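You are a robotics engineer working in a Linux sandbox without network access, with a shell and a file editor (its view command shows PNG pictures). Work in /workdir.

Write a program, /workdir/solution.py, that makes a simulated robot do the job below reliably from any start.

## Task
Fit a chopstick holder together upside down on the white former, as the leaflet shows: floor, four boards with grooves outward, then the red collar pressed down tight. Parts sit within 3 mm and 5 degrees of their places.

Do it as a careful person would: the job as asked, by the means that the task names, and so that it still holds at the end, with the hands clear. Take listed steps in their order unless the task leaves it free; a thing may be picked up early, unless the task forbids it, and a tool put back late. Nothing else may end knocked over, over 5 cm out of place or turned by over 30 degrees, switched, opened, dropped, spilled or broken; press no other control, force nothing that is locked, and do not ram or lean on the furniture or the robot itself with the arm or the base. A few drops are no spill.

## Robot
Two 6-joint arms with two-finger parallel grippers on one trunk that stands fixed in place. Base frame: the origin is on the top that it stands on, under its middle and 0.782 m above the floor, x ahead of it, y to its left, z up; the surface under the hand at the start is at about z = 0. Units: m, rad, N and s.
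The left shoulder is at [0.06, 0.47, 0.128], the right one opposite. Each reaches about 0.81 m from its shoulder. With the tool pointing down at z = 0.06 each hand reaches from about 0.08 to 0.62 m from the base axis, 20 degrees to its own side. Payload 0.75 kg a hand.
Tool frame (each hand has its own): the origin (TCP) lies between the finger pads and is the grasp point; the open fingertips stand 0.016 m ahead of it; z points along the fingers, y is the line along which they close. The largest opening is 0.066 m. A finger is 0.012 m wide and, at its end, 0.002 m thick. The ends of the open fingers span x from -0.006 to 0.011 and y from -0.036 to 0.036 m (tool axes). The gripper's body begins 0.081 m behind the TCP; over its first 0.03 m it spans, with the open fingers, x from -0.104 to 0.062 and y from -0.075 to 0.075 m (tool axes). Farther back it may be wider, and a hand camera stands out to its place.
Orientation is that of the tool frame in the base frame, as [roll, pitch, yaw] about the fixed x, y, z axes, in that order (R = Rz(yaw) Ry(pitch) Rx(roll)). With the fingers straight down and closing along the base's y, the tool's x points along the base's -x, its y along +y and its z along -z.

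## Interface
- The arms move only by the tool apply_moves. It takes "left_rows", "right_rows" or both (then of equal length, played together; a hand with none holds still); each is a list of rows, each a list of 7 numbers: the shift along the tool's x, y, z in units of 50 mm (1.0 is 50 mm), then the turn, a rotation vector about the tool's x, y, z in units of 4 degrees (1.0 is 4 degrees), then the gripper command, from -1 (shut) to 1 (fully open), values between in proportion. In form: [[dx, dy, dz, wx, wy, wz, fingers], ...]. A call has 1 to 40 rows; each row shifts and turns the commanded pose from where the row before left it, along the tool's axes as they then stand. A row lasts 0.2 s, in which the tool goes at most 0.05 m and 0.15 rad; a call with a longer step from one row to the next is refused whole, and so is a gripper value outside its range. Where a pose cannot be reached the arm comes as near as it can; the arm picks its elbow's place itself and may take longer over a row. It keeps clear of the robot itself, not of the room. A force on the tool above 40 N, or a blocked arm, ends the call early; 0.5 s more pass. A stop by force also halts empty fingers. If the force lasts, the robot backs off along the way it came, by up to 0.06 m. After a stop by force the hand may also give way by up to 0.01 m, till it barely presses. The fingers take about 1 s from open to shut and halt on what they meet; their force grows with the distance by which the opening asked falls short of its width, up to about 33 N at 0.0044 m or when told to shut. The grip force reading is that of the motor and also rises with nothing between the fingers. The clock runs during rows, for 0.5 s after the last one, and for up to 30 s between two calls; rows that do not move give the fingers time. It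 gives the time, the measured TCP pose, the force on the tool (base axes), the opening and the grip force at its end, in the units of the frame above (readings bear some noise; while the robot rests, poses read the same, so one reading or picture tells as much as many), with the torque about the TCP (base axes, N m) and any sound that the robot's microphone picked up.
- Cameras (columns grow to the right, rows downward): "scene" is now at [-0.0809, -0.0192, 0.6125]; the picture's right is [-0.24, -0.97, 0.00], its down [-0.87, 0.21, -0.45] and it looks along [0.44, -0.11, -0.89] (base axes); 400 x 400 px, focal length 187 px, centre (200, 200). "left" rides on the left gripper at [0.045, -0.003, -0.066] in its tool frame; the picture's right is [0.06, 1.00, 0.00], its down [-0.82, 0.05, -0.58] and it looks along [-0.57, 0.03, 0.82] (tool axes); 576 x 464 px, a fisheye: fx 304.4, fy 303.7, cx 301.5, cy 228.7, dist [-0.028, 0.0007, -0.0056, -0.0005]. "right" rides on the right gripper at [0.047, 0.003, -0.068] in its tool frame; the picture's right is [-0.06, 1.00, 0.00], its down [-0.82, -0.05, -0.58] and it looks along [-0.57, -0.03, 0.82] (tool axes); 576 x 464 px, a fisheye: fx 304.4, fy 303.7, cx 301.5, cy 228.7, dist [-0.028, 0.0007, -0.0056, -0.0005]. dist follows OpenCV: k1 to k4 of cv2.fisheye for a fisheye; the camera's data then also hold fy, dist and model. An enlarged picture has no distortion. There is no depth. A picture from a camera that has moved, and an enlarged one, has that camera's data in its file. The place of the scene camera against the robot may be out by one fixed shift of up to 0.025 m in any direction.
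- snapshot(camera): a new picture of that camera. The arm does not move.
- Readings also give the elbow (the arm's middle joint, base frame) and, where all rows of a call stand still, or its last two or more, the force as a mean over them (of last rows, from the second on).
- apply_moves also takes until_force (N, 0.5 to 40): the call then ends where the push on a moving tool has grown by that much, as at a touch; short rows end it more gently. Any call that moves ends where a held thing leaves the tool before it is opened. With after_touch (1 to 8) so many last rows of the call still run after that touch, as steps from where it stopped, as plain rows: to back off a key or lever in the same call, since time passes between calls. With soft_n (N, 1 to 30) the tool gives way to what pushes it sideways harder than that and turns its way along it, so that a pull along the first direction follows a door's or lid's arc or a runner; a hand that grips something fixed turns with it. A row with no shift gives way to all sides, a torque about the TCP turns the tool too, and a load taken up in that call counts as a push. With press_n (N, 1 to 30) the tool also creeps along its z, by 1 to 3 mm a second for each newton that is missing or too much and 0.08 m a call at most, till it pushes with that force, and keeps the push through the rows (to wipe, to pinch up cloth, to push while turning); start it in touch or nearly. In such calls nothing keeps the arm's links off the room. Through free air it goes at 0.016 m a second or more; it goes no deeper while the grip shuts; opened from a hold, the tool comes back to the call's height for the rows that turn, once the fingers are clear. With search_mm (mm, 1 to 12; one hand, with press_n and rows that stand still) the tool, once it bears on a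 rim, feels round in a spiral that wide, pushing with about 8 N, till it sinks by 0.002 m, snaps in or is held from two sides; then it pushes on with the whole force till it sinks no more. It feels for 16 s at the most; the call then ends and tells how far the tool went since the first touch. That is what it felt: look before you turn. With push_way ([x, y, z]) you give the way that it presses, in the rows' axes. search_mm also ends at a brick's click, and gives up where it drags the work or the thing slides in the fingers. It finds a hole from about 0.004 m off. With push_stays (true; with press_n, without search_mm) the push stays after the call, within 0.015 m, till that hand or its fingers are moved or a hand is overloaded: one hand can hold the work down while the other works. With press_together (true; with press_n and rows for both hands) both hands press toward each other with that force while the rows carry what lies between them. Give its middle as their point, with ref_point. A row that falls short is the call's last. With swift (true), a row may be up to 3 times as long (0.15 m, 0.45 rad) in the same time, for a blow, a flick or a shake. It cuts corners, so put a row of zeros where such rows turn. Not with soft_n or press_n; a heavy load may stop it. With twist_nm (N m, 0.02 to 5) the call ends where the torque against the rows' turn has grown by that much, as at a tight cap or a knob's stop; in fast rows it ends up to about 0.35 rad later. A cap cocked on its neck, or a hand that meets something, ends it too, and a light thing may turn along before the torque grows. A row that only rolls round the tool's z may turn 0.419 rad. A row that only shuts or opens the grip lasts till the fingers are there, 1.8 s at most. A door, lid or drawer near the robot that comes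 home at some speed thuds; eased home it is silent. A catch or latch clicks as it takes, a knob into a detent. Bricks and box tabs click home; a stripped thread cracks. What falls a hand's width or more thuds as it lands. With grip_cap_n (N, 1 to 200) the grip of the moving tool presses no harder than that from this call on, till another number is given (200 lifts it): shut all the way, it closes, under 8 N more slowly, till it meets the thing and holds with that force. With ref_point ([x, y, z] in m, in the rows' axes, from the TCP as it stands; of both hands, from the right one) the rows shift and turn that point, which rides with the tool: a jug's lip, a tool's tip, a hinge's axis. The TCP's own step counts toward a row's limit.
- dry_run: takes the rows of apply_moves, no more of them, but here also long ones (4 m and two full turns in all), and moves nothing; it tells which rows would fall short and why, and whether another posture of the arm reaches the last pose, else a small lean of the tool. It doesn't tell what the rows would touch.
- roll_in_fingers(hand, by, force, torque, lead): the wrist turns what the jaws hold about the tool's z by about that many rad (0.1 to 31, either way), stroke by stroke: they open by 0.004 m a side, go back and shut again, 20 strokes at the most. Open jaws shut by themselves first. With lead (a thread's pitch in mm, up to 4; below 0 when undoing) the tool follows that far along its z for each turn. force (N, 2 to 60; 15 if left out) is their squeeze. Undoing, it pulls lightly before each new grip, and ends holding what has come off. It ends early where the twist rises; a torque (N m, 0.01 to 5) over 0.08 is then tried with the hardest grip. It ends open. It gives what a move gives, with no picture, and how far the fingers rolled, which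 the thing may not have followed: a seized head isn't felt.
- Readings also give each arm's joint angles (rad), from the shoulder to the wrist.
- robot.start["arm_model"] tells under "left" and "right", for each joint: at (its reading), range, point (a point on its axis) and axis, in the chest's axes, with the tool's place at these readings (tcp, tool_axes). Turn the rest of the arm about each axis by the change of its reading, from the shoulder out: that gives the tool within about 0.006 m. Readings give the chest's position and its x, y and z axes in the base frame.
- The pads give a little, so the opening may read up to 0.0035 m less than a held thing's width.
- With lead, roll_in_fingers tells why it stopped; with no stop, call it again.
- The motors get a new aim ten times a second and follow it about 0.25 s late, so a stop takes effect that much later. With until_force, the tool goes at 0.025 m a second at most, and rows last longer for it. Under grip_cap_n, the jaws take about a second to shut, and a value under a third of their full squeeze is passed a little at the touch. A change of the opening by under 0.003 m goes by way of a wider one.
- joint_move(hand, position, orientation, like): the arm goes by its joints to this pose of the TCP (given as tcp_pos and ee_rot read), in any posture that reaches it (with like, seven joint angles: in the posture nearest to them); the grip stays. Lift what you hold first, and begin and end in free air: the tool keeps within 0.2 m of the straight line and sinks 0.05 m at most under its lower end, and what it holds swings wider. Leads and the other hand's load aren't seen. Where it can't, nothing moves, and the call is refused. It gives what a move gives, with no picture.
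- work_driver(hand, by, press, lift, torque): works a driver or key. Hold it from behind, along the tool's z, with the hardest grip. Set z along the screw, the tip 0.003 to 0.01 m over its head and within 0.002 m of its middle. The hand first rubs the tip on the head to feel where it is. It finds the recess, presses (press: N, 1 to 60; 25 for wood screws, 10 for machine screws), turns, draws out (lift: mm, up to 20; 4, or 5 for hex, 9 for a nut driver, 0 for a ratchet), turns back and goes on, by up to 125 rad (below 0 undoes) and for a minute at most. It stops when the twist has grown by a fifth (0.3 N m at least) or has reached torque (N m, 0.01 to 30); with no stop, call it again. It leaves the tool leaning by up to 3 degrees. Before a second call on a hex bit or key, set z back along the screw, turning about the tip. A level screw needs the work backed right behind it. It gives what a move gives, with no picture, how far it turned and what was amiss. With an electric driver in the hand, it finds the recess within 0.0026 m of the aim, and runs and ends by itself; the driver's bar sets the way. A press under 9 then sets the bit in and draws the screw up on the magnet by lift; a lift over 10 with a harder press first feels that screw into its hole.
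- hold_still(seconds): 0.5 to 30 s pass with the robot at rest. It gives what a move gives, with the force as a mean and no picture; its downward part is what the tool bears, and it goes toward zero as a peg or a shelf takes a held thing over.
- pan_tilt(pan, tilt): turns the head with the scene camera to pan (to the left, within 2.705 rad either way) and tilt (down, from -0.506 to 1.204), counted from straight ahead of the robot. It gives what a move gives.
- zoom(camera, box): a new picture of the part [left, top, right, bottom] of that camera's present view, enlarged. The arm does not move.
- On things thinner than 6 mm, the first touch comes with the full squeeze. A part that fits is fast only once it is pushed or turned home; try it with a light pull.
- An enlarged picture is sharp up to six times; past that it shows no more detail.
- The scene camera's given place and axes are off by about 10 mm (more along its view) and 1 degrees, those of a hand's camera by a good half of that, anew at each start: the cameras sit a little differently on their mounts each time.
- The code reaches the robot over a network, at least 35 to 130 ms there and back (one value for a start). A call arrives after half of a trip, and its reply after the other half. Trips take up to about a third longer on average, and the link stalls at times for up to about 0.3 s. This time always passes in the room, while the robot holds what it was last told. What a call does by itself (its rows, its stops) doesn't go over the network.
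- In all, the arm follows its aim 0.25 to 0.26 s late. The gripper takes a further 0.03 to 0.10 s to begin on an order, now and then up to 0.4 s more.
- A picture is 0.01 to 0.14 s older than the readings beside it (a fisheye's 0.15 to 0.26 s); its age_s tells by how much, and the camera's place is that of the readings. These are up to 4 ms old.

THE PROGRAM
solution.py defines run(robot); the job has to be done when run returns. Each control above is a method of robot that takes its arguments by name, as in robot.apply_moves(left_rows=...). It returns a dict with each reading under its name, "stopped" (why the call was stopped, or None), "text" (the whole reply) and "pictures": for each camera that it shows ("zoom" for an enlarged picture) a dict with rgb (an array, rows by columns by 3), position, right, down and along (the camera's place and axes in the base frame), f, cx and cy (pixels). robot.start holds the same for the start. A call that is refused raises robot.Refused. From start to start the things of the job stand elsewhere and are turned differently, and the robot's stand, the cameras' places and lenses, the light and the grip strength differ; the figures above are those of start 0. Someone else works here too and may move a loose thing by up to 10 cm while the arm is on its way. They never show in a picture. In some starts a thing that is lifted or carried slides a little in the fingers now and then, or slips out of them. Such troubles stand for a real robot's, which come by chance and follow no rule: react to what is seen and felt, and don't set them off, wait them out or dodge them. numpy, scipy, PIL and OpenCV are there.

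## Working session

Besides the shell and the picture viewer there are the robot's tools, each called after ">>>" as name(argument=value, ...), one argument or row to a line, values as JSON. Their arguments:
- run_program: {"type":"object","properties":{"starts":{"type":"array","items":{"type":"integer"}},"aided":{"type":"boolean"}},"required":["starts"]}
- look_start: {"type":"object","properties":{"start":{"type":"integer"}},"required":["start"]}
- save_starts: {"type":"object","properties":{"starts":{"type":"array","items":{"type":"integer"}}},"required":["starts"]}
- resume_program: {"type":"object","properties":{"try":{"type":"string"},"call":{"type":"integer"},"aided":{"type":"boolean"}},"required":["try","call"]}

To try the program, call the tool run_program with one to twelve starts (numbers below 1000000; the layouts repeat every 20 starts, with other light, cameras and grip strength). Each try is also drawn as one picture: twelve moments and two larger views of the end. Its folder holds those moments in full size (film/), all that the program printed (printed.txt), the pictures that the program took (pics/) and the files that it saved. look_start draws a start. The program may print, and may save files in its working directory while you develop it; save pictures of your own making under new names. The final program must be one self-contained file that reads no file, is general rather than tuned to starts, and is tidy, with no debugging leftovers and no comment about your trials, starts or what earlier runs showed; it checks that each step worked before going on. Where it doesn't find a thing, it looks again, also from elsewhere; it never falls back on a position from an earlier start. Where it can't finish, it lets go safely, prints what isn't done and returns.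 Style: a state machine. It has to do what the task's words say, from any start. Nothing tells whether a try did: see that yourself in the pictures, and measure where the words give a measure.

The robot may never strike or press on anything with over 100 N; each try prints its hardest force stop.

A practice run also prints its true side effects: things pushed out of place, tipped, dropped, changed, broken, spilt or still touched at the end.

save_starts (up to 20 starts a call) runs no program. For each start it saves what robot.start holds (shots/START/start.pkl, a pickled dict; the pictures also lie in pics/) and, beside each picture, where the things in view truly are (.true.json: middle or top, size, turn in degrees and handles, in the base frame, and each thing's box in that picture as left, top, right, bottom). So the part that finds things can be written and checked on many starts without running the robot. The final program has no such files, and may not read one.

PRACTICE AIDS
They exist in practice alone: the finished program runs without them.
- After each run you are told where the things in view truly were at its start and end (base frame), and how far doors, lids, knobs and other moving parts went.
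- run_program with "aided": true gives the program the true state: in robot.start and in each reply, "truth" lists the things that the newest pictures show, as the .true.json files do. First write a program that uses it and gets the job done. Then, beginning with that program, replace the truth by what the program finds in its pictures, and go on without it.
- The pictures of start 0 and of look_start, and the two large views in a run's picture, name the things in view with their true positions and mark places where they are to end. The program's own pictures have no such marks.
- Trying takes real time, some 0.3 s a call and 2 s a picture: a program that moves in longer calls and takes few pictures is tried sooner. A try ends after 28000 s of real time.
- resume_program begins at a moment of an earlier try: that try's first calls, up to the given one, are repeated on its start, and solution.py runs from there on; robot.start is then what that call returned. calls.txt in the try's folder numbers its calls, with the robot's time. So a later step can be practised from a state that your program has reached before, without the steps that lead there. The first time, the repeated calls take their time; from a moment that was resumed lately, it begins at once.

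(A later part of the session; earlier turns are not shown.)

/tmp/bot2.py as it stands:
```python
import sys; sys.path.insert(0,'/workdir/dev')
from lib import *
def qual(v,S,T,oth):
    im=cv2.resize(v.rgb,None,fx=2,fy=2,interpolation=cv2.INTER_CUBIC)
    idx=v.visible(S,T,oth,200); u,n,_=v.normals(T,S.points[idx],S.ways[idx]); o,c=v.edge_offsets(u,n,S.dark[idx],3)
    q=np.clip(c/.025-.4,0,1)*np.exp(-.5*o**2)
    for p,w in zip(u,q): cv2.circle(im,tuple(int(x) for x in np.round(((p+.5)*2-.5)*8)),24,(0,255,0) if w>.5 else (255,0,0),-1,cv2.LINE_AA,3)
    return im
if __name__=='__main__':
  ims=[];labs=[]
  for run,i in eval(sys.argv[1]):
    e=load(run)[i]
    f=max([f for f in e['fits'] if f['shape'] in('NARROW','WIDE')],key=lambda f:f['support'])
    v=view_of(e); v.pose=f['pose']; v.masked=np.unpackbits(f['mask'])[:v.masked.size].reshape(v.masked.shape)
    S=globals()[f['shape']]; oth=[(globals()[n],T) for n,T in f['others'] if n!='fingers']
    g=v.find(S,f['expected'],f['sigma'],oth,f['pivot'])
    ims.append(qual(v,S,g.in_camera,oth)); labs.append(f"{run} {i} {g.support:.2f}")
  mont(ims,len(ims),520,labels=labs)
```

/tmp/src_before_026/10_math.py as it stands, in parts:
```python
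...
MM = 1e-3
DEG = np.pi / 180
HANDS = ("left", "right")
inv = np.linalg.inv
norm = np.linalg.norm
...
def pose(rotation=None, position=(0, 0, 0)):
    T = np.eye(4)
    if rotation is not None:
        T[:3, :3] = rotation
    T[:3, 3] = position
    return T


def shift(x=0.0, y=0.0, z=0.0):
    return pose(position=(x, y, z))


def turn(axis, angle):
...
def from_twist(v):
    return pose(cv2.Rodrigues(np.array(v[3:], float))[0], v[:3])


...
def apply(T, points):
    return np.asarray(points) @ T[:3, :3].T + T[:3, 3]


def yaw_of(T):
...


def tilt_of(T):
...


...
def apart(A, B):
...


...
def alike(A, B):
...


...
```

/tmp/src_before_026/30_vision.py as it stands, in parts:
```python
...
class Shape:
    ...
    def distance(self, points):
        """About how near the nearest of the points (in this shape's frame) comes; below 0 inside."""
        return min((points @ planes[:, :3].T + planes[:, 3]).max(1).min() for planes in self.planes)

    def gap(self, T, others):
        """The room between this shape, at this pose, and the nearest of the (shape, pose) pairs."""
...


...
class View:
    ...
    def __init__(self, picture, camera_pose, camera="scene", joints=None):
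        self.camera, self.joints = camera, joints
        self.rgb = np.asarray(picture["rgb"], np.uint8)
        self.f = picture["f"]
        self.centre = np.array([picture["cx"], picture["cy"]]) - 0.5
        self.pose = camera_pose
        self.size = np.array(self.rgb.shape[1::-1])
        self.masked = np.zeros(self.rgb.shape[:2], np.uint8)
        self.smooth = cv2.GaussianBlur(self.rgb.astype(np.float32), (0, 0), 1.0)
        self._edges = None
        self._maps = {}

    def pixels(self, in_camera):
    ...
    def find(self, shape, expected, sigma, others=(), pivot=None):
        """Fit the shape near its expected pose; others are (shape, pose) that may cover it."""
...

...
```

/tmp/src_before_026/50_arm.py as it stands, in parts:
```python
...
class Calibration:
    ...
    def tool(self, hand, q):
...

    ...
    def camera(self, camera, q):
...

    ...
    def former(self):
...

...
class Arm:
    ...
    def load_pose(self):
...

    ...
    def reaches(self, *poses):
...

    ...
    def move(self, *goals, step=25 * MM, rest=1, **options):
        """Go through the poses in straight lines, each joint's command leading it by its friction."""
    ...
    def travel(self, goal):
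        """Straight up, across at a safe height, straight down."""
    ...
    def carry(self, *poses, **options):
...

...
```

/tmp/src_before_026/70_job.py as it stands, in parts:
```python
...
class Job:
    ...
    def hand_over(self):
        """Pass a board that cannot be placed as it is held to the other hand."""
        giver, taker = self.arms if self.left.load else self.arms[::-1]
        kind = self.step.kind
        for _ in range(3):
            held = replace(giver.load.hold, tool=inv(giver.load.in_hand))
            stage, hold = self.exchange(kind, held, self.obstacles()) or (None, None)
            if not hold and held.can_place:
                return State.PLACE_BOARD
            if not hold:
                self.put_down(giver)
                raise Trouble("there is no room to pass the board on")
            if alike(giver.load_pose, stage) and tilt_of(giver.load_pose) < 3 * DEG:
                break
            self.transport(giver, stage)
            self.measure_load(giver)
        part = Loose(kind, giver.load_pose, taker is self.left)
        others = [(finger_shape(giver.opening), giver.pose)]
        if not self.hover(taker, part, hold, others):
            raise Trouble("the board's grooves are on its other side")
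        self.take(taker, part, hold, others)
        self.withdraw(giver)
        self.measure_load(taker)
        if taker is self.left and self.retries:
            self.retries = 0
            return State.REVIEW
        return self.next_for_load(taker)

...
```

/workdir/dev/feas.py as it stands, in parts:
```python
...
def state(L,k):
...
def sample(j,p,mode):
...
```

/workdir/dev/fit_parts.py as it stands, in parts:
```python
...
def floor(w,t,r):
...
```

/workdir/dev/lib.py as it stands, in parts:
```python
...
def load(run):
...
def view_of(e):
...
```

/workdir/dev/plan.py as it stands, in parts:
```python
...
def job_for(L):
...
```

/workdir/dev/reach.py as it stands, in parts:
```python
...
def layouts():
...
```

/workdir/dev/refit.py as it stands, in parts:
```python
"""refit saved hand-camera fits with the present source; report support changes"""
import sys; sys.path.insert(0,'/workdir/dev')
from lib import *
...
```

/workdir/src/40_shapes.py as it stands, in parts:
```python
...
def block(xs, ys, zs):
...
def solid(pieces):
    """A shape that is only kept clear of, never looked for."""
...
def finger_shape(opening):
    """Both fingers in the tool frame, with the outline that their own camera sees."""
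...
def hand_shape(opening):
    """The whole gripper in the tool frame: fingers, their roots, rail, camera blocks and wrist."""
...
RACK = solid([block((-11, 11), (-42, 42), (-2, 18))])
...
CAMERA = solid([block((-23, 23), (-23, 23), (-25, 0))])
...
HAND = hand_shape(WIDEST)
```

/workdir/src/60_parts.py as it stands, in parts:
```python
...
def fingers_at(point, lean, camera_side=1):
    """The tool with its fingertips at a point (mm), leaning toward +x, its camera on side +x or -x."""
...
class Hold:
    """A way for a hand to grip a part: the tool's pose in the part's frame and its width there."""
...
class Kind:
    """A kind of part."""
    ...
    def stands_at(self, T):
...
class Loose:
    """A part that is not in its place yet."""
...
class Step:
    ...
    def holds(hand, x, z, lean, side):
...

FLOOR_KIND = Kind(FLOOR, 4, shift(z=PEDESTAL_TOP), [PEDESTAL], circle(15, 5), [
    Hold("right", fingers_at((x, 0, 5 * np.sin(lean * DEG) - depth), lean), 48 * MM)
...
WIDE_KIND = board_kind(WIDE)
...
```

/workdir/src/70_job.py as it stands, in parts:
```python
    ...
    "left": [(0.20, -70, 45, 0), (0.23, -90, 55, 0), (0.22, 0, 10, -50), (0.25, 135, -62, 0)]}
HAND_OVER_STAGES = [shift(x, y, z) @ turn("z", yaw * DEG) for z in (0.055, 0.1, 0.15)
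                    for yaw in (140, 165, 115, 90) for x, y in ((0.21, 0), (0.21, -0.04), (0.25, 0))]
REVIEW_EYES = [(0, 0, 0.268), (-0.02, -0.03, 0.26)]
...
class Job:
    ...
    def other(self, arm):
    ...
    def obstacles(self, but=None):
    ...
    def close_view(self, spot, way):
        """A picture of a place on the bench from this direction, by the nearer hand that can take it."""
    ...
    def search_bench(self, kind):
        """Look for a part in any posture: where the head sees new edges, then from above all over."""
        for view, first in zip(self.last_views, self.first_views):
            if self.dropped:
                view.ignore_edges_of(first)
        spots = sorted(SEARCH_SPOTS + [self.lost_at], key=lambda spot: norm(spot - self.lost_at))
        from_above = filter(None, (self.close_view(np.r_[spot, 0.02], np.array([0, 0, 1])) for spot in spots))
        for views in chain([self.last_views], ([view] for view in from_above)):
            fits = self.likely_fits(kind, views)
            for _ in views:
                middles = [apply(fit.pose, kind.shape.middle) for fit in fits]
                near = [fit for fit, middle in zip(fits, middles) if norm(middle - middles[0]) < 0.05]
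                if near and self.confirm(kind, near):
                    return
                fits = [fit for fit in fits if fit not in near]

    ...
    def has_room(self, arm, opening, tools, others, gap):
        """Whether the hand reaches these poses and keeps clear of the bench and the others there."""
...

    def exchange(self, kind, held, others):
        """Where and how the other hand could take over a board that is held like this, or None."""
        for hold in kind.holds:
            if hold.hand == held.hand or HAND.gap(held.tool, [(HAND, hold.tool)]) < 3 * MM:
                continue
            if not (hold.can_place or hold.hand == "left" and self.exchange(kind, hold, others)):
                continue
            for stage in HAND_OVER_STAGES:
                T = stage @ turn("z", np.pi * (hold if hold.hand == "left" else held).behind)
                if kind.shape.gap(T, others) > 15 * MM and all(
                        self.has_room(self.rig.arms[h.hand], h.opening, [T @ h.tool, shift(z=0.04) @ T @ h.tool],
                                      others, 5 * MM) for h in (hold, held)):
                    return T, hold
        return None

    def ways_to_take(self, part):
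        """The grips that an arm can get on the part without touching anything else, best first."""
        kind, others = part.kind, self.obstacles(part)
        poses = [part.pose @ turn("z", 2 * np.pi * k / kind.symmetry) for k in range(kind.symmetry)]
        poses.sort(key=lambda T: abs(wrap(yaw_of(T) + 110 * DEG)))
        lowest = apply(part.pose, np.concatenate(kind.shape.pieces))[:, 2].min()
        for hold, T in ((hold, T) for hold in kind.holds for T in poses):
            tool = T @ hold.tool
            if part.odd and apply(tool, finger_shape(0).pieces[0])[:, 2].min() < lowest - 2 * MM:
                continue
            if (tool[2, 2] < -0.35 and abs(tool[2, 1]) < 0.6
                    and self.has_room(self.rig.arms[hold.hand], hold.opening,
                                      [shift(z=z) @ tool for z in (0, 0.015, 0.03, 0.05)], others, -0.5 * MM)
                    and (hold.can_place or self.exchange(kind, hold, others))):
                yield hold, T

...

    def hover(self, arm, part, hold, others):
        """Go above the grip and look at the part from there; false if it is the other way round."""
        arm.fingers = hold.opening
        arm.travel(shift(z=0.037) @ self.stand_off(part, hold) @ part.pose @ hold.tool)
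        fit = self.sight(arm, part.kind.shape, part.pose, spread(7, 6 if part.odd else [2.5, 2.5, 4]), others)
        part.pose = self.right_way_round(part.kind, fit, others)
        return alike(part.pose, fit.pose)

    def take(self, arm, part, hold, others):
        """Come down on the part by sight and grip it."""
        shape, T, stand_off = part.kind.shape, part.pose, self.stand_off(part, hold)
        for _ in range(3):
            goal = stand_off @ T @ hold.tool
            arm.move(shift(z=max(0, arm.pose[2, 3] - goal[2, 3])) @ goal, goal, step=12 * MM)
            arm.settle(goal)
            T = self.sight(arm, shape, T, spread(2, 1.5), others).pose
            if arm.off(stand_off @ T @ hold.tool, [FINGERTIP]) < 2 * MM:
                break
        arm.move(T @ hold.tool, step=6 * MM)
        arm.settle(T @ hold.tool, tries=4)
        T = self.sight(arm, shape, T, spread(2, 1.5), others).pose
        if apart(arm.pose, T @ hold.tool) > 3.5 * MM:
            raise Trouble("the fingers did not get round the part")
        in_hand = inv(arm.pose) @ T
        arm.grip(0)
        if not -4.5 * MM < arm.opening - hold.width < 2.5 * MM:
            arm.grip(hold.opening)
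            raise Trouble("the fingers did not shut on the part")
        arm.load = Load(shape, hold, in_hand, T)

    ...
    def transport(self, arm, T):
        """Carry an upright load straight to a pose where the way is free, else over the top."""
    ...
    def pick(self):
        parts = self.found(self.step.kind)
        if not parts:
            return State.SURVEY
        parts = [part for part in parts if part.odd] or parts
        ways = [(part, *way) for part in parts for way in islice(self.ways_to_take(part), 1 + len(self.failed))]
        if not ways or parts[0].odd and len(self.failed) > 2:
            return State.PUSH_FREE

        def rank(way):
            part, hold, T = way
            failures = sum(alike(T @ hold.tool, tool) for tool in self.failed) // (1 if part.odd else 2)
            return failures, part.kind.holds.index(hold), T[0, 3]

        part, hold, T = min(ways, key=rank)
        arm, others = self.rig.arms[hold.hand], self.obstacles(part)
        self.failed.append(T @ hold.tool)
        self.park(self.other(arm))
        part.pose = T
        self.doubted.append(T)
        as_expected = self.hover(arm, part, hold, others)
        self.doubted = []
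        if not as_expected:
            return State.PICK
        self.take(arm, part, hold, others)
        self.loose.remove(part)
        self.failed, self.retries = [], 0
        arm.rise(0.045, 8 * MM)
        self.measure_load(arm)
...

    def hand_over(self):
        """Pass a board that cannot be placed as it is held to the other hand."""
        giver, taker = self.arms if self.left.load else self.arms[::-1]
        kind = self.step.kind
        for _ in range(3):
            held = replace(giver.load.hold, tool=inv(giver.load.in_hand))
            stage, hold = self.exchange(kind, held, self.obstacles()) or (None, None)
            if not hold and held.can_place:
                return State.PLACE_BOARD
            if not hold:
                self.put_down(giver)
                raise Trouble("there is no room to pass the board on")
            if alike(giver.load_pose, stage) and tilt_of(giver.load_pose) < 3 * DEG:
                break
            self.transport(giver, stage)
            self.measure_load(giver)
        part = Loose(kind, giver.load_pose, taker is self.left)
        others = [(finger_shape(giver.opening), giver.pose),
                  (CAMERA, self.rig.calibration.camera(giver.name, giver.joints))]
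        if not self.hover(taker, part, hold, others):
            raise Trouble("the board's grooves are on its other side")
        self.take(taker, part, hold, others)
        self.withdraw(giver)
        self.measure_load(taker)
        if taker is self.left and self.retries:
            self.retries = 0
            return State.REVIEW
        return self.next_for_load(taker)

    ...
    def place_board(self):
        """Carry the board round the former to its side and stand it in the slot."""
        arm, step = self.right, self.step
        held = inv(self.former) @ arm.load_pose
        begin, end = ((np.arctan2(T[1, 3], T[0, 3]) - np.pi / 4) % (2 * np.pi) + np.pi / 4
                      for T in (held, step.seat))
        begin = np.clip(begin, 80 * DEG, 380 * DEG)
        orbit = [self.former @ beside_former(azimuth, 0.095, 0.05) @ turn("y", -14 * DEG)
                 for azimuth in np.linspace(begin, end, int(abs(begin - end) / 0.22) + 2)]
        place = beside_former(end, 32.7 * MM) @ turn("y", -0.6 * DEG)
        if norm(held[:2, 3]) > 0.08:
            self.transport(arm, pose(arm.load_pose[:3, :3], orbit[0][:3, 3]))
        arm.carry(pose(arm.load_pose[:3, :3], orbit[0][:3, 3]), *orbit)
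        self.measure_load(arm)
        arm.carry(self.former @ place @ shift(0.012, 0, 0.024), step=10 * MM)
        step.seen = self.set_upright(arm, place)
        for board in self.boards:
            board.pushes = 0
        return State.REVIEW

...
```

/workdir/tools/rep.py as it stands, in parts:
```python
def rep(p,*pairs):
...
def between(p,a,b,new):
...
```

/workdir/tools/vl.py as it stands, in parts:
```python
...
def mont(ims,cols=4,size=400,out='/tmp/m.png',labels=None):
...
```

```bash
cd /workdir; sed -i 's/^CAMERA = .*/CAMERA = solid([block((-10, 10), (-10, 10), (-11, -7))])/' src/40_shapes.py
cat > /tmp/cam.py <<'E'
import sys; sys.path[:0]=['/workdir/dev','/tmp']
from lib import *
for run in sys.argv[1].split(','):
  log=load(run); out=[]
  for i,e in enumerate(log):
    if e['tag']!='hand_over': continue
    f=e['fits'][0]; T=[T for n,T in f['others'] if n=='fingers']
    if not T or e['cam']!='right': continue
    T=T[0]; v=view_of(e); v.pose=f['pose']; v.masked=np.unpackbits(f['mask'])[:v.masked.size].reshape(v.masked.shape)
    C=T@e['mounts']['left']@from_twist(e['x'][12:18])
    oth=[(finger_shape(e['state']['left_opening']),T),(CAMERA,C)]; S=globals()[f['shape']]
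    g=v.find(S,f['expected'],f['sigma'],oth); out.append('%.2f>%.2f'%(f['support'],g.support))
  print(run,' '.join(out))
E
python3 /tmp/cam.py 019_start104,019_start106,019_start109,019_start110,019_start111,019_start113,019_start114,019_start115
```

```text
019_start104 0.87>0.88 0.86>0.84 0.68>0.91 0.91>0.93 0.89>0.87 0.69>0.95 0.91>0.92 0.91>0.89 0.90>0.94
019_start106 0.89>0.90 0.88>0.89 0.87>0.85 0.94>0.94 0.93>0.93 0.92>0.91 0.92>0.92 0.92>0.92 0.91>0.90
019_start109 0.88>0.89 0.88>0.87 0.84>0.81 0.93>0.94 0.90>0.89 0.83>0.84 0.93>0.93 0.90>0.88 0.78>0.83
019_start110 0.89>0.90 0.87>0.88 0.87>0.84 0.93>0.94 0.93>0.92 0.92>0.88 0.93>0.93 0.91>0.91 0.92>0.89
019_start111 0.89>0.90 0.87>0.88 0.87>0.89 0.92>0.93 0.93>0.93 0.91>0.91 0.92>0.92 0.90>0.90 0.91>0.91
019_start113 0.89>0.87 0.86>0.81 0.84>0.76 0.91>0.91 0.92>0.89 0.92>0.84 0.92>0.92 0.91>0.88 0.93>0.85
019_start114 0.89>0.90 0.84>0.82 0.81>0.76 0.93>0.93 0.90>0.87 0.89>0.78 0.93>0.94 0.91>0.89 0.90>0.82
019_start115 0.88>0.89 0.85>0.87 0.86>0.81 0.92>0.94 0.89>0.90 0.89>0.91 0.93>0.93 0.89>0.91 0.89>0.89
```

```bash
cd /workdir; cat > /tmp/cam3.py <<'E'
import sys; sys.path[:0]=['/workdir/dev','/tmp']
from lib import *
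from bot2 import qual
ims=[];labs=[]
for run,k in (('019_start113',2),('019_start114',5)):
    log=load(run)
    es=[e for e in log if e['tag']=='hand_over' and e['cam']=='right' and any(n=='fingers' for n,T in e['fits'][0]['others'])]
    e=es[k]; f=e['fits'][0]; T=[T for n,T in f['others'] if n=='fingers'][0]
    v=view_of(e); v.pose=f['pose']; v.masked=np.unpackbits(f['mask'])[:v.masked.size].reshape(v.masked.shape)
    C=T@e['mounts']['left']@from_twist(e['x'][12:18])
    oth=[(finger_shape(e['state']['left_opening']),T),(CAMERA,C)]; S=globals()[f['shape']]
    g=v.find(S,f['expected'],f['sigma'],oth); ims.append(qual(v,S,g.in_camera,oth)); labs.append('%s %.2f'%(run,g.support))
mont(ims,2,520,labels=labs)
E
python3 /tmp/cam3.py
```

```text
(no output)
```

View /tmp/m.png

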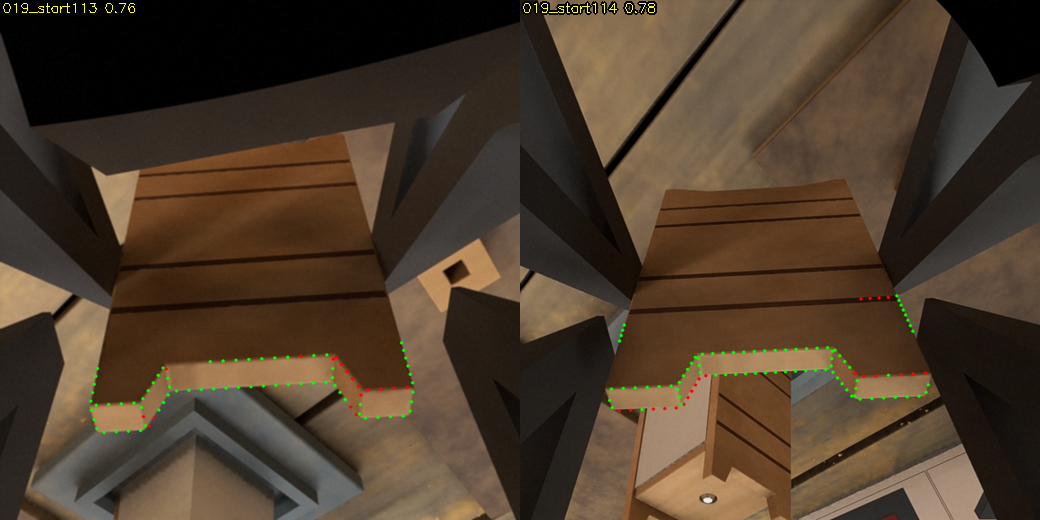

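```bash
cd /workdir; python3 - <<'E'
import sys; sys.path.insert(0,'tools')
from rep import *
rep('src/40_shapes.py','CAMERA = solid([block((-10, 10), (-10, 10), (-11, -7))])\n','')
rep('src/70_job.py','''        others = [(finger_shape(giver.opening), giver.pose),
                  (CAMERA, self.rig.calibration.camera(giver.name, giver.joints))]
''','''        others = [(finger_shape(giver.opening), giver.pose)]
''')
rep('src/30_vision.py','''        self.masked = np.zeros(self.rgb.shape[:2], np.uint8)
        self.smooth = cv2.GaussianBlur(self.rgb.astype(np.float32), (0, 0), 1.0)
''','''        self.smooth = cv2.GaussianBlur(self.rgb.astype(np.float32), (0, 0), 1.0)
        blacked_out = cv2.blur(self.smooth.max(2), (25, 25)) < 7
        self.masked = cv2.dilate(blacked_out.astype(np.uint8), np.ones((45, 45)))
''')
E
cat > /tmp/cam.py <<'E'
import sys; sys.path[:0]=['/workdir/dev','/tmp']
from lib import *
for run in sys.argv[1].split(','):
  log=load(run); out=[]; m=[]
  for i,e in enumerate(log):
    v=view_of(e)
    if v.masked.mean()>.01 and e['tag']!='hand_over': m.append((i,e['tag'],round(float(v.masked.mean()),2)))
    if e['tag']!='hand_over': continue
    f=e['fits'][0]; T=[T for n,T in f['others'] if n=='fingers']
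    if not T or e['cam']!='right': continue
    T=T[0]; v.pose=f['pose']; v.masked|=np.unpackbits(f['mask'])[:v.masked.size].reshape(v.masked.shape)
    oth=[(finger_shape(e['state']['left_opening']),T)]; S=globals()[f['shape']]
    g=v.find(S,f['expected'],f['sigma'],oth); out.append('%.2f>%.2f'%(f['support'],g.support))
  print(run,' '.join(out),m[:8])
E
python3 /tmp/cam.py 019_start104,019_start106,019_start109,019_start110,019_start111,019_start113,019_start114,019_start115
```

```text
019_start104 0.87>0.88 0.86>0.87 0.68>0.82 0.91>0.93 0.89>0.89 0.69>0.90 0.91>0.92 0.91>0.91 0.90>0.91 []
019_start106 0.89>0.90 0.88>0.89 0.87>0.88 0.94>0.94 0.93>0.93 0.92>0.92 0.92>0.92 0.92>0.92 0.91>0.91 []
019_start109 0.88>0.89 0.88>0.89 0.84>0.86 0.93>0.93 0.90>0.90 0.83>0.86 0.93>0.93 0.90>0.90 0.78>0.85 []
019_start110 0.89>0.90 0.87>0.88 0.87>0.88 0.93>0.94 0.93>0.92 0.92>0.92 0.93>0.93 0.91>0.91 0.92>0.92 []
019_start111 0.89>0.90 0.87>0.88 0.87>0.89 0.92>0.93 0.93>0.93 0.91>0.91 0.92>0.92 0.90>0.90 0.91>0.91 [(4, 'calibrate', 0.01), (104, 'place_board', 0.07)]
019_start113 0.89>0.89 0.86>0.86 0.84>0.78 0.91>0.92 0.92>0.92 0.92>0.92 0.92>0.92 0.91>0.90 0.93>0.92 [(81, 'place_board', 0.01)]
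019_start114 0.89>0.91 0.84>0.85 0.81>0.83 0.93>0.93 0.90>0.91 0.89>0.89 0.93>0.94 0.91>0.91 0.90>0.91 [(85, 'place_board', 0.05)]
019_start115 0.88>0.89 0.85>0.87 0.86>0.88 0.92>0.94 0.89>0.90 0.89>0.90 0.93>0.93 0.89>0.91 0.89>0.91 [(81, 'place_board', 0.03)]
```

```bash
cd /workdir
python3 - <<'E'
import sys; sys.path.insert(0,'tools')
from rep import *
between('src/70_job.py','    def exchange(self','    def ways_to_take','''    def stage_for(self, kind, held, hold, others):
        """A pose of the board in which both hands have room to come to these grips and leave them, or None."""
        for stage in HAND_OVER_STAGES:
            T = stage @ turn("z", np.pi * (hold if hold.hand == "left" else held).behind)
            ways = {held: [T @ held.tool, T @ held.tool @ shift(z=-0.05)],
                    hold: [T @ hold.tool, T @ hold.tool @ shift(z=-0.05 if hold.can_place else -0.11)]}
            if kind.shape.gap(T, others) > 15 * MM and all(
                    self.has_room(self.rig.arms[h.hand], h.opening, tools, others, 5 * MM)
                    for h, tools in ways.items()):
                return T
        return None

    def exchange(self, kind, held, others, passes=3):
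        """The first of the fewest hand-overs that end in a grip for placing, as (pose, hold), or None."""
        for more, hold in product(range(passes), holds_beside(kind, held)):
            if self.exchange(kind, hold, others, more) if more else hold.can_place:
                stage = self.stage_for(kind, held, hold, others)
                if stage is not None:
                    return stage, hold
        return None

''')
rep('src/60_parts.py','''FLOOR_KIND = Kind(''','''@cache
def holds_beside(kind, held):
    """The other hand's holds that leave room for this one."""
    return [hold for hold in kind.holds
            if hold.hand != held.hand and HAND.gap(held.tool, [(HAND, hold.tool)]) > 3 * MM]


FLOOR_KIND = Kind(''')
E
cat tools/rep.py; cat dev/feas.py dev/plan.py; grep -n "def ways_to_take" -B3 src/70_job.py
```

```text
def rep(p,*pairs):
    p='/workdir/'+p; s=open(p).read()
    for a,b in zip(pairs[::2],pairs[1::2]):
        assert s.count(a)==1,(s.count(a),a)
        s=s.replace(a,b)
    open(p,'w').write(s)
def between(p,a,b,new):
    p='/workdir/'+p; s=open(p).read(); assert s.count(a)==1,a; i=s.index(a); j=s.index(b,i); open(p,'w').write(s[:i]+new+s[j:])
"""how often a dropped part can be gripped (synthetic poses)"""
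from plan import *
rng=np.random.default_rng(0)
def state(L,k):
    j=job_for(L)
    if j.former is None: return None,None
    uniq=[]
    for p in j.loose:
        if all(apart(p.pose,q.pose)>.01 for q in uniq): uniq.append(p)
    j.loose=uniq
    for step in j.steps[:k+1]:
        ps=sorted(j.found(step.kind),key=lambda p:(p.pose[1,3]>-.1,p.pose[0,3]))
        if not ps: return None,None
        p=ps[0]; j.loose.remove(p)
        if step is not j.steps[k]: step.seen=step.seat
    return j,p
def sample(j,p,mode):
    shape=p.kind.shape; a=p.pose[:3,3]*(1,1,0); F=j.former[:3,3]
    for _ in range(200):
        if mode=='near': c=a+np.r_[rng.normal(size=2)*.045,0]
        else:
            mid=np.array([.21,0,0]) if p.kind.is_board and a[1]>0 else (a+F)/2; s=rng.random()*2
            c=(a+(mid-a)*s if s<1 else mid+(F-mid)*(s-1))+np.r_[rng.normal(size=2)*(.06 if p.kind.is_board else .025),0]
        R=turn('z',rng.random()*6.283)@(turn('y',rng.choice([-1,1])*np.pi/2) if p.kind.is_board else np.eye(4))
        R=from_twist(np.r_[0,0,0,rng.normal(size=2)*.08,0])@R
        T=shift(*c)@R@shift(*-shape.middle); T=shift(z=.006-apply(T,shape.points)[:,2].min())@T
        if shape.gap(T,j.obstacles())>-.003: return T
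if __name__=='__main__':
  Ls=layouts()
  for k in eval(sys.argv[1]):
    for mode in ('near','way'):
        res=[]; t0=time.time()
        for L in Ls*int(sys.argv[2]):
            j,p=state(L,k)
            if j is None: continue
            T=sample(j,p,mode)
            if T is None: continue
            q=Loose(p.kind,T,True); j.loose.append(q)
            w=next(j.ways_to_take(q),None)
            res.append('%s%d'%(w[0].hand[0],p.kind.holds.index(w[0])) if w else 'P' if next(j.ways_to_push(q),None) else 'X')
        print(k,mode,'%d/%d'%(sum(r not in 'PX' for r in res),len(res)),' '.join(res),'%.0fs'%(time.time()-t0),flush=True)
"""offline Job with true layouts"""
from reach import *
class Fake:
    Refused=KeyError
    def __init__(s): s.start=d
def job_for(L):
    j=Job(Fake()); j.calibrated=set(j.arms)
    for t in L:
        c=t['centre']; yaw=t['turn']*DEG if 'turn' in t else next(v for k,v in t.items() if 'yaw' in k or 'turn' in k)*DEG if any('yaw' in k or 'turn' in k for k in t) else 0
        if t['name']=='gluing former': j.former=shift(c[0],c[1])@turn('z',yaw+np.pi/2)
        if 'side board' in t['name']:
            T=shift(c[0],c[1],.009)@turn('z',yaw-np.pi/2); j.loose.append(Loose(NARROW_KIND if 'narrow' in t['name'] else WIDE_KIND,T,False)); j.racks.append(T)
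        if t['name']=='floor piece': j.loose.append(Loose(FLOOR_KIND,shift(c[0],c[1],.025)@turn('z',yaw),False))
        if 'collar' in t['name']: j.loose.append(Loose(COLLAR_KIND,shift(c[0],c[1],.009)@turn('z',yaw),False))
    return j
if __name__=='__main__':
  for s,L in enumerate(layouts()):
    j=job_for(L); out=[]; t0=time.time()
    if j.former is None: print(s,'no former'); continue
    for step in j.steps:
        parts=sorted([p for p in j.loose if p.kind is step.kind],key=lambda p:p.pose[1,3])
        ways=[(p,*w) for p in parts for w in islice(j.ways_to_take(p),1)]
        if not ways: out.append('NONE(%d)'%len(parts)); step.seen=step.seat; continue
        p,h,T=ways[0]; j.loose.remove(p); o=f'{h.hand[0]}{step.kind.holds.index(h)}'
        if not h.can_place:
            S,h2=j.exchange(step.kind,h,j.obstacles()); o+='@%d'%next((i for i,P in enumerate(HAND_OVER_STAGES) if alike(P@turn('z',np.pi*h.behind),S)),-1)
        out.append(o); step.seen=step.seat
    print(s,j.former[:2,3],out,'%.1fs'%(time.time()-t0))
308-                    return stage, hold
309-        return None
310-
311:    def ways_to_take(self, part):
```

```bash
cd /workdir; python3 - <<'E'
import sys; sys.path.insert(0,'tools')
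from rep import *
rep('src/70_job.py','''    def hover(self, arm, part, hold, others):
        """Go above the grip and look at the part from there; false if it is the other way round."""
        arm.fingers = hold.opening
        arm.travel(shift(z=0.037) @ self.stand_off(part, hold) @ part.pose @ hold.tool)
''','''    def way_out(self, arm, part, hold):
        """Where the hand comes from: above or, to get in under the other hand, along its own length."""
        return -(part.pose @ hold.tool)[:3, 2] if part.odd and self.other(arm).load else UP

    def hover(self, arm, part, hold, others):
        """Go near the grip and look at the part from there; false if it is the other way round."""
        near, way = self.stand_off(part, hold) @ part.pose @ hold.tool, self.way_out(arm, part, hold)
        arm.fingers = hold.opening
        if way is UP:
            arm.travel(shift(*way * 0.037) @ near)
        else:
            arm.travel(shift(*way * 0.09) @ near)
            arm.move(shift(*way * 0.025) @ near, step=10 * MM)
''',
'''        shape, T, stand_off = part.kind.shape, part.pose, self.stand_off(part, hold)
        for _ in range(3):
            goal = stand_off @ T @ hold.tool
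            arm.move(shift(z=max(0, arm.pose[2, 3] - goal[2, 3])) @ goal, goal, step=12 * MM)
''','''        shape, T = part.kind.shape, part.pose
        stand_off, way = self.stand_off(part, hold), self.way_out(arm, part, hold)
        for _ in range(3):
            goal = stand_off @ T @ hold.tool
            arm.move(shift(*way * max(0, (arm.pose - goal)[:3, 3] @ way)) @ goal, goal, step=12 * MM)
''',
'part = Loose(kind, giver.load_pose, taker is self.left)','part = Loose(kind, giver.load_pose, not hold.can_place)',
'self.close_view(np.r_[spot, 0.02], np.array([0, 0, 1]))','self.close_view(np.r_[spot, 0.02], UP)',
'''        ways = [(part, *way) for part in parts for way in islice(self.ways_to_take(part), 1 + len(self.failed))]
''','''        ways = [(part, *way) for part in parts for way in islice(self.ways_to_take(part), 1 + 4 * len(self.failed))]
''',
'''            failures = sum(alike(T @ hold.tool, tool) for tool in self.failed) // (1 if part.odd else 2)
            return failures, part.kind.holds.index(hold), T[0, 3]
''','''            tool, patience = T @ hold.tool, 1 if part.odd else 2
            same = sum(alike(tool, tried) for tried in self.failed)
            similar = sum(apart(tool, tried) < 0.03 and abs(tool[:3, 1] @ tried[:3, 1]) > 0.9 for tried in self.failed)
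            return same // patience, similar // patience, part.kind.holds.index(hold), T[0, 3]
''')
rep('src/10_math.py','HANDS = ("left", "right")\n','UP = np.array([0, 0, 1])\nHANDS = ("left", "right")\n')
rep('dev/plan.py','j.racks.append(T)','j.stands.append((RACK,T))',
"shift(c[0],c[1],.025)@turn('z',yaw),False))","shift(c[0],c[1],.025)@turn('z',yaw),False)); j.stands+=FLOOR_KIND.stands_at(j.loose[-1].pose)")
E
cd dev; export OMP_NUM_THREADS=1; python3 plan.py; cat > /tmp/ex.py <<'E'
import sys; sys.path.insert(0,'/workdir/dev')
from plan import *
L=layouts()
for li in (0,3):
  j=job_for(L[li]); j.floor.seen=j.floor.seat
  kind=WIDE_KIND; others=j.obstacles()
  def chain_of(h):
    out=[]
    while True:
        r=j.exchange(kind,h,others)
        if not r: return out+['X']
        h=r[1]; out.append('%s%d'%(h.hand[0],kind.holds.index(h)))
        if h.can_place: return out
  t0=time.time()
  print('former',j.former[:2,3])
  print(' '.join('%s%d:%s'%(h.hand[0],i,'>'.join(chain_of(h))) for i,h in enumerate(kind.holds)),'%.0fs'%(time.time()-t0))
  for z in (73,85,97):
    print('z',z,' '.join('%d:%s'%(lean,'>'.join(chain_of(Hold('left',fingers_at((-3,0,z),lean,-1),.06,False)))) for lean in (10,20,30,40,50,56,62,75,90,110)),'%.0fs'%(time.time()-t0))
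E
python3 /tmp/ex.py
```

```text
0 [ 0.33 -0.15] ['r0', 'r0', 'l4@2', 'l4@2', 'l4@2', 'r0'] 1.1s
1 [ 0.33 -0.15] ['r0', 'r0', 'l4@2', 'l4@2', 'l4@2', 'r0'] 0.8s
2 [ 0.33 -0.15] ['r0', 'r0', 'l4@2', 'l4@2', 'l4@2', 'r0'] 0.8s
3 no former
4 [ 0.33 -0.15] ['r0', 'r0', 'l4@2', 'l4@2', 'l4@2', 'r0'] 0.8s
5 no former
6 no former
7 no former
8 [ 0.28 -0.1 ] ['r0', 'r0', 'l4@2', 'l6@2', 'l4@2', 'r0'] 0.9s
9 [ 0.33 -0.05] ['r0', 'r0', 'l4@2', 'l6@2', 'l4@2', 'r0'] 0.8s
10 [ 0.33 -0.15] ['r0', 'r0', 'l4@2', 'l4@2', 'l4@2', 'r0'] 0.8s
11 [ 0.33 -0.15] ['r0', 'r0', 'l4@2', 'l4@2', 'l4@2', 'r0'] 0.8s
12 [ 0.28 -0.1 ] ['r0', 'r0', 'l4@2', 'l6@2', 'l4@2', 'r0'] 0.8s
13 [ 0.33 -0.15] ['r0', 'r0', 'l4@2', 'l6@2', 'l4@2', 'r0'] 0.8s
14 [ 0.28 -0.1 ] ['r0', 'r0', 'l4@2', 'l6@2', 'l4@2', 'r0'] 0.8s
15 [ 0.33 -0.1 ] ['r0', 'r0', 'l4@2', 'l4@2', 'l4@2', 'r0'] 0.9s
16 [ 0.33 -0.15] ['r0', 'r0', 'l4@2', 'l4@2', 'l4@2', 'r0'] 0.8s
17 [ 0.33 -0.15] ['r0', 'r0', 'l4@2', 'l4@2', 'l4@2', 'r0'] 0.8s
18 [ 0.28 -0.1 ] ['r0', 'r0', 'l4@2', 'l6@2', 'l4@2', 'r0'] 0.8s
19 [ 0.33 -0.2 ] ['r0', 'r0', 'l4@2', 'l6@2', 'l4@2', 'r0'] 0.8s
former [ 0.33 -0.15]
r0:l5>r0 r1:l4>r1 r2:l4>r1 r3:l4>r1 l4:r1 l5:r0 l6:r1 l7:r0 l8:r31>l4>r1 l9:r0 l10:r31>l4>r1 l11:r30>l5>r0 l12:r31>l4>r1 l13:r30>l5>r0 l14:r31>l4>r1 l15:r30>l5>r0 l16:X l17:X l18:r31>l4>r1 l19:r30>l5>r0 l20:X l21:X l22:X l23:X l24:r2 l25:r0 r26:l4>r1 r27:l4>r1 r28:l4>r1 r29:l4>r1 r30:l5>r0 r31:l4>r1 r32:l5>r0 r33:l4>r1 r34:l5>r0 r35:l4>r1 r36:l5>r0 r37:l4>r1 r38:l5>r0 r39:l4>r1 r40:l5>r0 r41:l4>r1 r42:l5>r0 r43:l4>r1 r44:l5>r0 r45:l4>r1 r46:X r47:X r48:l5>r0 r49:l4>r1 r50:l5>r0 r51:l4>r1 r52:l5>r0 r53:l4>r1 r54:l5>r0 r55:l4>r1 r56:l5>r0 r57:l4>r1 r58:l5>r0 r59:l4>r1 r60:l5>r0 r61:l4>r1 r62:l5>r0 r63:l4>r1 r64:X r65:X 202s
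z 73 10:X 20:X 30:X 40:r49>l4>r1 50:r31>l4>r1 56:r26>l4>r1 62:r1 75:r31>l4>r1 90:r31>l4>r1 110:X 239s
z 85 10:X 20:X 30:X 40:X 50:r49>l4>r1 56:r29>l4>r1 62:r3 75:r1 90:r49>l4>r1 110:X 258s
z 97 10:X 20:X 30:X 40:X 50:X 56:X 62:X 75:r29>l4>r1 90:X 110:X 262sTraceback (most recent call last):
  File "/tmp/ex.py", line 6, in <module>
    kind=WIDE_KIND; others=j.obstacles()
                           ~~~~~~~~~~~^^
  File "/workdir/src/70_job.py", line 85, in obstacles
    return self.assembly() + self.stands + [(part.kind.shape, part.pose) for part in self.loose if part is not but]
           ~~~~~~~~~~~~~^^
  File "/workdir/src/70_job.py", line 81, in assembly
    return [(FORMER, former)] + [(step.kind.shape, former @ step.seen) for step in self.steps
                                                   ~~~~~~~^~~~~~~~~~~
ValueError: matmul: Input operand 0 does not have enough dimensions (has 0, gufunc core with signature (n?,k),(k,m?)->(n?,m?) requires 1)
```

```bash
cd /workdir; python3 - <<'E'
import sys; sys.path.insert(0,'tools')
from rep import *
rep('src/70_job.py','''            ways = {held: [T @ held.tool, T @ held.tool @ shift(z=-0.05)],
                    hold: [T @ hold.tool, T @ hold.tool @ shift(z=-0.05 if hold.can_place else -0.11)]}
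            if kind.shape.gap(T, others) > 15 * MM and all(
                    self.has_room(self.rig.arms[h.hand], h.opening, tools, others, 5 * MM)
                    for h, tools in ways.items()):
                return T
''','''            giving, taking = T @ held.tool, T @ hold.tool
            coming = shift(z=0.04) @ taking if hold.can_place else taking @ shift(z=-0.11)
            if (giver.reaches(giving) and self.has_room(taker, hold.opening, [taking, coming], others, 5 * MM)
                    and self.has_room(giver, held.opening, [giving, shift(z=0.04) @ giving], others, 5 * MM)
                    and kind.shape.gap(T, others) > 15 * MM):
                return T
''','''come to these grips and leave them, or None."""
''','''come to these grips, or None."""
        giver, taker = self.rig.arms[held.hand], self.rig.arms[hold.hand]
''')
E
cd dev; export OMP_NUM_THREADS=1; python3 plan.py | grep -v 'no former' | head -8; cat > /tmp/prof.py <<'E'
import sys; sys.path.insert(0,'/workdir/dev')
from plan import *
import cProfile,pstats
j=job_for(layouts()[0]); kind=WIDE_KIND; others=j.obstacles(); print(len(HAND.points))
p=cProfile.Profile(); p.enable()
for i in (8,16,20,10): t0=time.time(); r=j.exchange(kind,kind.holds[i],others); print(i,r and kind.holds.index(r[1]),time.time()-t0)
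p.disable(); pstats.Stats(p).sort_stats('cumtime').print_stats(10)
E
python3 /tmp/prof.py | cut -c1-150
```

```text
0 [ 0.33 -0.15] ['r0', 'r0', 'l4@0', 'l4@0', 'l4@0', 'r0'] 0.8s
1 [ 0.33 -0.15] ['r0', 'r0', 'l4@0', 'l4@0', 'l4@0', 'r0'] 0.5s
2 [ 0.33 -0.15] ['r0', 'r0', 'l4@0', 'l4@0', 'l4@0', 'r0'] 0.5s
4 [ 0.33 -0.15] ['r0', 'r0', 'l4@0', 'l4@0', 'l4@0', 'r0'] 0.5s
8 [ 0.28 -0.1 ] ['r0', 'r0', 'l4@0', 'l6@0', 'l4@0', 'r0'] 0.5s
9 [ 0.33 -0.05] ['r0', 'r0', 'l4@0', 'l6@0', 'l4@0', 'r0'] 0.5s
10 [ 0.33 -0.15] ['r0', 'r0', 'l4@0', 'l4@0', 'l4@0', 'r0'] 0.5s
11 [ 0.33 -0.15] ['r0', 'r0', 'l4@0', 'l4@0', 'l4@0', 'r0'] 0.6s
1840
8 0 0.13055181503295898
16 None 14.03449273109436
20 None 11.957435369491577
10 31 0.3034183979034424
         6615685 function calls (6503450 primitive calls) in 26.426 seconds

   Ordered by: cumulative time
   List reduced from 71 to 10 due to restriction <10>

   ncalls  tottime  percall  cumtime  percall filename:lineno(function)
    216/4    0.003    0.000   26.426    6.606 /workdir/src/70_job.py:303(exchange)
      246    0.045    0.000   24.367    0.099 /workdir/src/70_job.py:290(stage_for)
     3561    0.004    0.000   24.170    0.007 /workdir/src/30_vision.py:45(gap)
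117814/5791    0.119    0.000   24.167    0.004 {built-in method builtins.min}
    40902    0.205    0.000   24.155    0.001 /workdir/src/30_vision.py:47(<genexpr>)
     8523    0.007    0.000   23.868    0.003 {built-in method builtins.all}
     2230    0.021    0.000   22.806    0.010 /workdir/src/70_job.py:285(has_room)
    74682    0.046    0.000   22.166    0.000 /workdir/src/30_vision.py:41(distance)
   455187    4.609    0.000   22.020    0.000 /workdir/src/30_vision.py:43(<genexpr>)
     3652    0.014    0.000   21.796    0.006 /workdir/src/70_job.py:288(<genexpr>)
```

```bash
cd /workdir; python3 - <<'E'
import sys; sys.path.insert(0,'tools')
from rep import *
rep('src/30_vision.py','return min((points @ planes[:, :3].T + planes[:, 3]).max(1).min() for planes in self.planes)','return min((planes[:, :3] @ points.T + planes[:, 3:]).max(0).min() for planes in self.planes)')
E
cd dev; export OMP_NUM_THREADS=1; python3 /tmp/prof.py | head -5; (python3 feas.py "[1,2]" 2 > /tmp/f1.txt & python3 feas.py "[3,4]" 2 > /tmp/f2.txt; wait); cat /tmp/f1.txt /tmp/f2.txt
```

```text
1840
8 0 0.02562880516052246
16 None 3.9587721824645996
20 None 3.6530840396881104
10 31 0.09192609786987305
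1 near 30/32 r37 r30 P r31 r32 r31 r31 r31 r30 P r30 r31 r50 r31 r31 r44 r31 r41 r30 r30 r30 r31 r30 r33 r30 r36 r33 r31 r31 r30 r39 r31 3s
1 way 28/32 r48 r31 r30 r33 r44 r30 r39 r30 r33 l5 P r32 l5 r31 P r30 r31 r32 r31 r31 r33 r39 r30 r33 l8 r30 r31 P r31 r31 r31 P 5s
2 near 30/32 l5 l4 r30 l5 l4 l4 l4 l4 l8 l5 l4 l7 P l14 l5 l11 r44 l8 l7 l8 l4 l7 l4 l7 X l9 l4 l5 l15 l4 l5 l8 2s
2 way 30/32 r41 l9 l4 l4 l9 l5 l4 l14 l4 l10 l7 l5 l15 l8 l5 l7 l6 l9 l5 l4 P P l4 l4 l8 l4 l5 l6 l8 l13 r35 l5 18s
3 near 29/32 l5 l5 l4 l4 l5 P r31 l4 l5 l8 l8 l11 l14 P l9 r31 P l5 l13 l5 l4 l4 l15 l7 l4 r32 l14 l5 r40 l14 l5 l9 24s
3 way 30/32 l4 l5 l9 l5 l11 l15 P l8 l4 l5 l9 l4 l8 l4 l5 l4 l8 l9 l10 l9 l5 r39 P r51 l4 l5 r31 l8 r62 l5 l9 l4 16s
4 near 25/32 l5 l4 l7 l5 l4 P P l4 l5 l5 l4 l5 r44 P l5 l4 r40 l7 l15 l15 l4 l9 l4 P l7 X P l4 l8 P l5 l9 29s
4 way 30/32 l4 r39 l8 l15 l6 l8 r30 r31 l4 l9 l9 l8 l5 P r30 l6 r31 r48 r41 l4 l5 r40 l14 l5 l4 l4 l9 l4 l5 l4 l4 X 36s
```

```bash
cd /workdir/dev; cat > why.py <<'E'
from feas import *
Ls=layouts()
for k in eval(sys.argv[1]):
    for mode in ('near','way'):
        for L in Ls*2:
            j,p=state(L,k)
            if j is None: continue
            T=sample(j,p,mode)
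            if T is None: continue
            q=Loose(p.kind,T,True); j.loose.append(q)
            if next(j.ways_to_take(q),None): continue
            others=j.obstacles(q); why=[]
            for i,h in enumerate(p.kind.holds):
                tool=T@h.tool; arm=j.rig.arms[h.hand]; tools=[shift(z=z)@tool for z in (0,.015,.03,.05)]
                if tool[2,2]>-.35 or not arm.reaches(*tools): continue
                g=[(hand_shape(h.opening).gap(t,[o]),n) for t in tools for o in others+j.rig.body for n in [next(k for k,v in vars(sys.modules['lib']).items() if v is o[0])]]
                g,n=min(g)
                why.append('%s%d:%s'%(h.hand[0],i,'exch' if g>-.0005 else '%s%.0f'%(n[:3],g*1e3)))
            why.sort(key=lambda w:0 if 'exch' in w else -float(w.split(':')[1][3:]))
            print(k,mode,(apply(T,p.kind.shape.middle)[:2]*1e3).round(),'dir %.0f'%np.degrees(np.arctan2(T[1,2],T[0,2])),' '.join(why[:5]),flush=True)
E
export OMP_NUM_THREADS=1; (python3 why.py "[1,2]" > /tmp/f1.txt & python3 why.py "[3,4]" > /tmp/f2.txt; wait); cat /tmp/f1.txt /tmp/f2.txt
```

```text
1 near [ 332. -262.] dir 29 r42:FOR-3 r60:FOR-3 r54:FOR-6 r36:FLO-12 r44:FLO-12
1 near [ 384. -262.] dir -91 r32:RAC-3 r38:RAC-3 r40:RAC-3 r50:RAC-3 r56:RAC-3
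1 way [377. -71.] dir 113 l12:FOR-2 l24:FOR-2 l6:FOR-3 r50:FOR-4 l4:FOR-5
1 way [361. -13.] dir 151 l6:FOR-5 l24:WID-5 r50:FOR-5 r46:FOR-6 l4:FOR-7
1 way [ 410. -237.] dir -92 r50:RAC-5 r48:RAC-6 r52:RAC-6 r54:RAC-6 r60:RAC-6
1 way [ 296. -301.] dir 145 r53:FOR-1 r61:FOR-1 r35:FOR-3 r43:FOR-3 r55:FOR-5
2 near [197.  44.] dir 78 l14:RAC-4 l16:RAC-4 l20:RAC-4 l22:RAC-4 l6:RAC-5
2 near [259. 164.] dir 88 l5:RAC-9 l7:RAC-9 l19:RAC-9 l25:RAC-9 l11:RAC-10
2 way [271.  90.] dir 39 l23:RAC-1 l21:WID-9 r47:WID-10 r65:WID-15 l9:WID-18
2 way [118. -49.] dir 97 l16:exch r46:exch r64:exch r44:TRU-8 r36:TRU-16
3 near [342.  67.] dir -159 l21:exch l23:exch r43:FOR-1 r35:NAR-2 r53:FOR-2
3 near [317. 180.] dir -169 l21:RAC-2 l23:RAC-2 l15:RAC-5 l17:RAC-5 l5:RAC-6
3 near [380.  22.] dir 58 l22:exch l20:WID-2 l16:WID-3 r44:WID-6 l14:WID-9
3 way [223. -54.] dir 16 l17:exch l21:exch l23:exch r47:exch r65:exch
3 way [188. 106.] dir -77 l14:RAC-3 l16:RAC-4 l20:RAC-4 r48:RAC-4 r54:RAC-4
4 near [384.  79.] dir -55 l20:exch r60:FOR-2 r52:FOR-5 l14:NAR-6 r42:FOR-9
4 near [444.  34.] dir -28 l20:exch l22:exch
4 near [524. 164.] dir 54 
4 near [413. 195.] dir -152 l10:RAC-1 l6:RAC-3 l12:RAC-3 l4:RAC-4 l8:RAC-4
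4 near [536.  52.] dir 26 
4 near [409. 215.] dir -1 l11:RAC-2 l7:RAC-3 l13:RAC-3 l5:RAC-4 l9:RAC-4
4 near [534. 121.] dir -74 l17:exch l21:exch l23:exch
4 way [279. -44.] dir 11 r30:PED-2 l22:WID-6 r50:NAR-11 r32:NAR-16 r56:NAR-16
4 way [566.  52.] dir -62 l23:exch
```

```bash
cd /workdir; python3 - <<'E'
import sys; sys.path.insert(0,'tools')
from rep import *
rep('src/70_job.py','''HAND_OVER_STAGES = [shift(x, y, z) @ turn("z", yaw * DEG) for z in (0.055, 0.1, 0.15)
''','''HAND_OVER_STAGES = [shift(x, y, z) @ turn("z", yaw * DEG) @ turn("y", lean * DEG)
                    for z, lean in ((0.055, 0), (0.1, 0), (0.15, 0), (0.13, -30))
''',
'''            if alike(giver.load_pose, stage) and tilt_of(giver.load_pose) < 3 * DEG:''','''            if alike(giver.load_pose, stage) and tilt_of(inv(stage) @ giver.load_pose) < 3 * DEG:''',
'''        if norm(held[:2, 3]) > 0.08:
            self.transport(arm, pose(arm.load_pose[:3, :3], orbit[0][:3, 3]))
        arm.carry(pose(arm.load_pose[:3, :3], orbit[0][:3, 3]), *orbit)
''','''        entry = shift(*orbit[0][:3, 3]) @ turn("z", yaw_of(arm.load_pose))
        if norm(held[:2, 3]) > 0.08:
            self.transport(arm, entry)
        arm.carry(entry, *orbit)
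''')
E
cd dev; export OMP_NUM_THREADS=1; (python3 why.py "[1,2]" > /tmp/f1.txt & python3 why.py "[3,4]" > /tmp/f2.txt; wait); cat /tmp/f1.txt /tmp/f2.txt | grep exch;  cat /tmp/f1.txt /tmp/f2.txt | wc -l
```

```text
16
```

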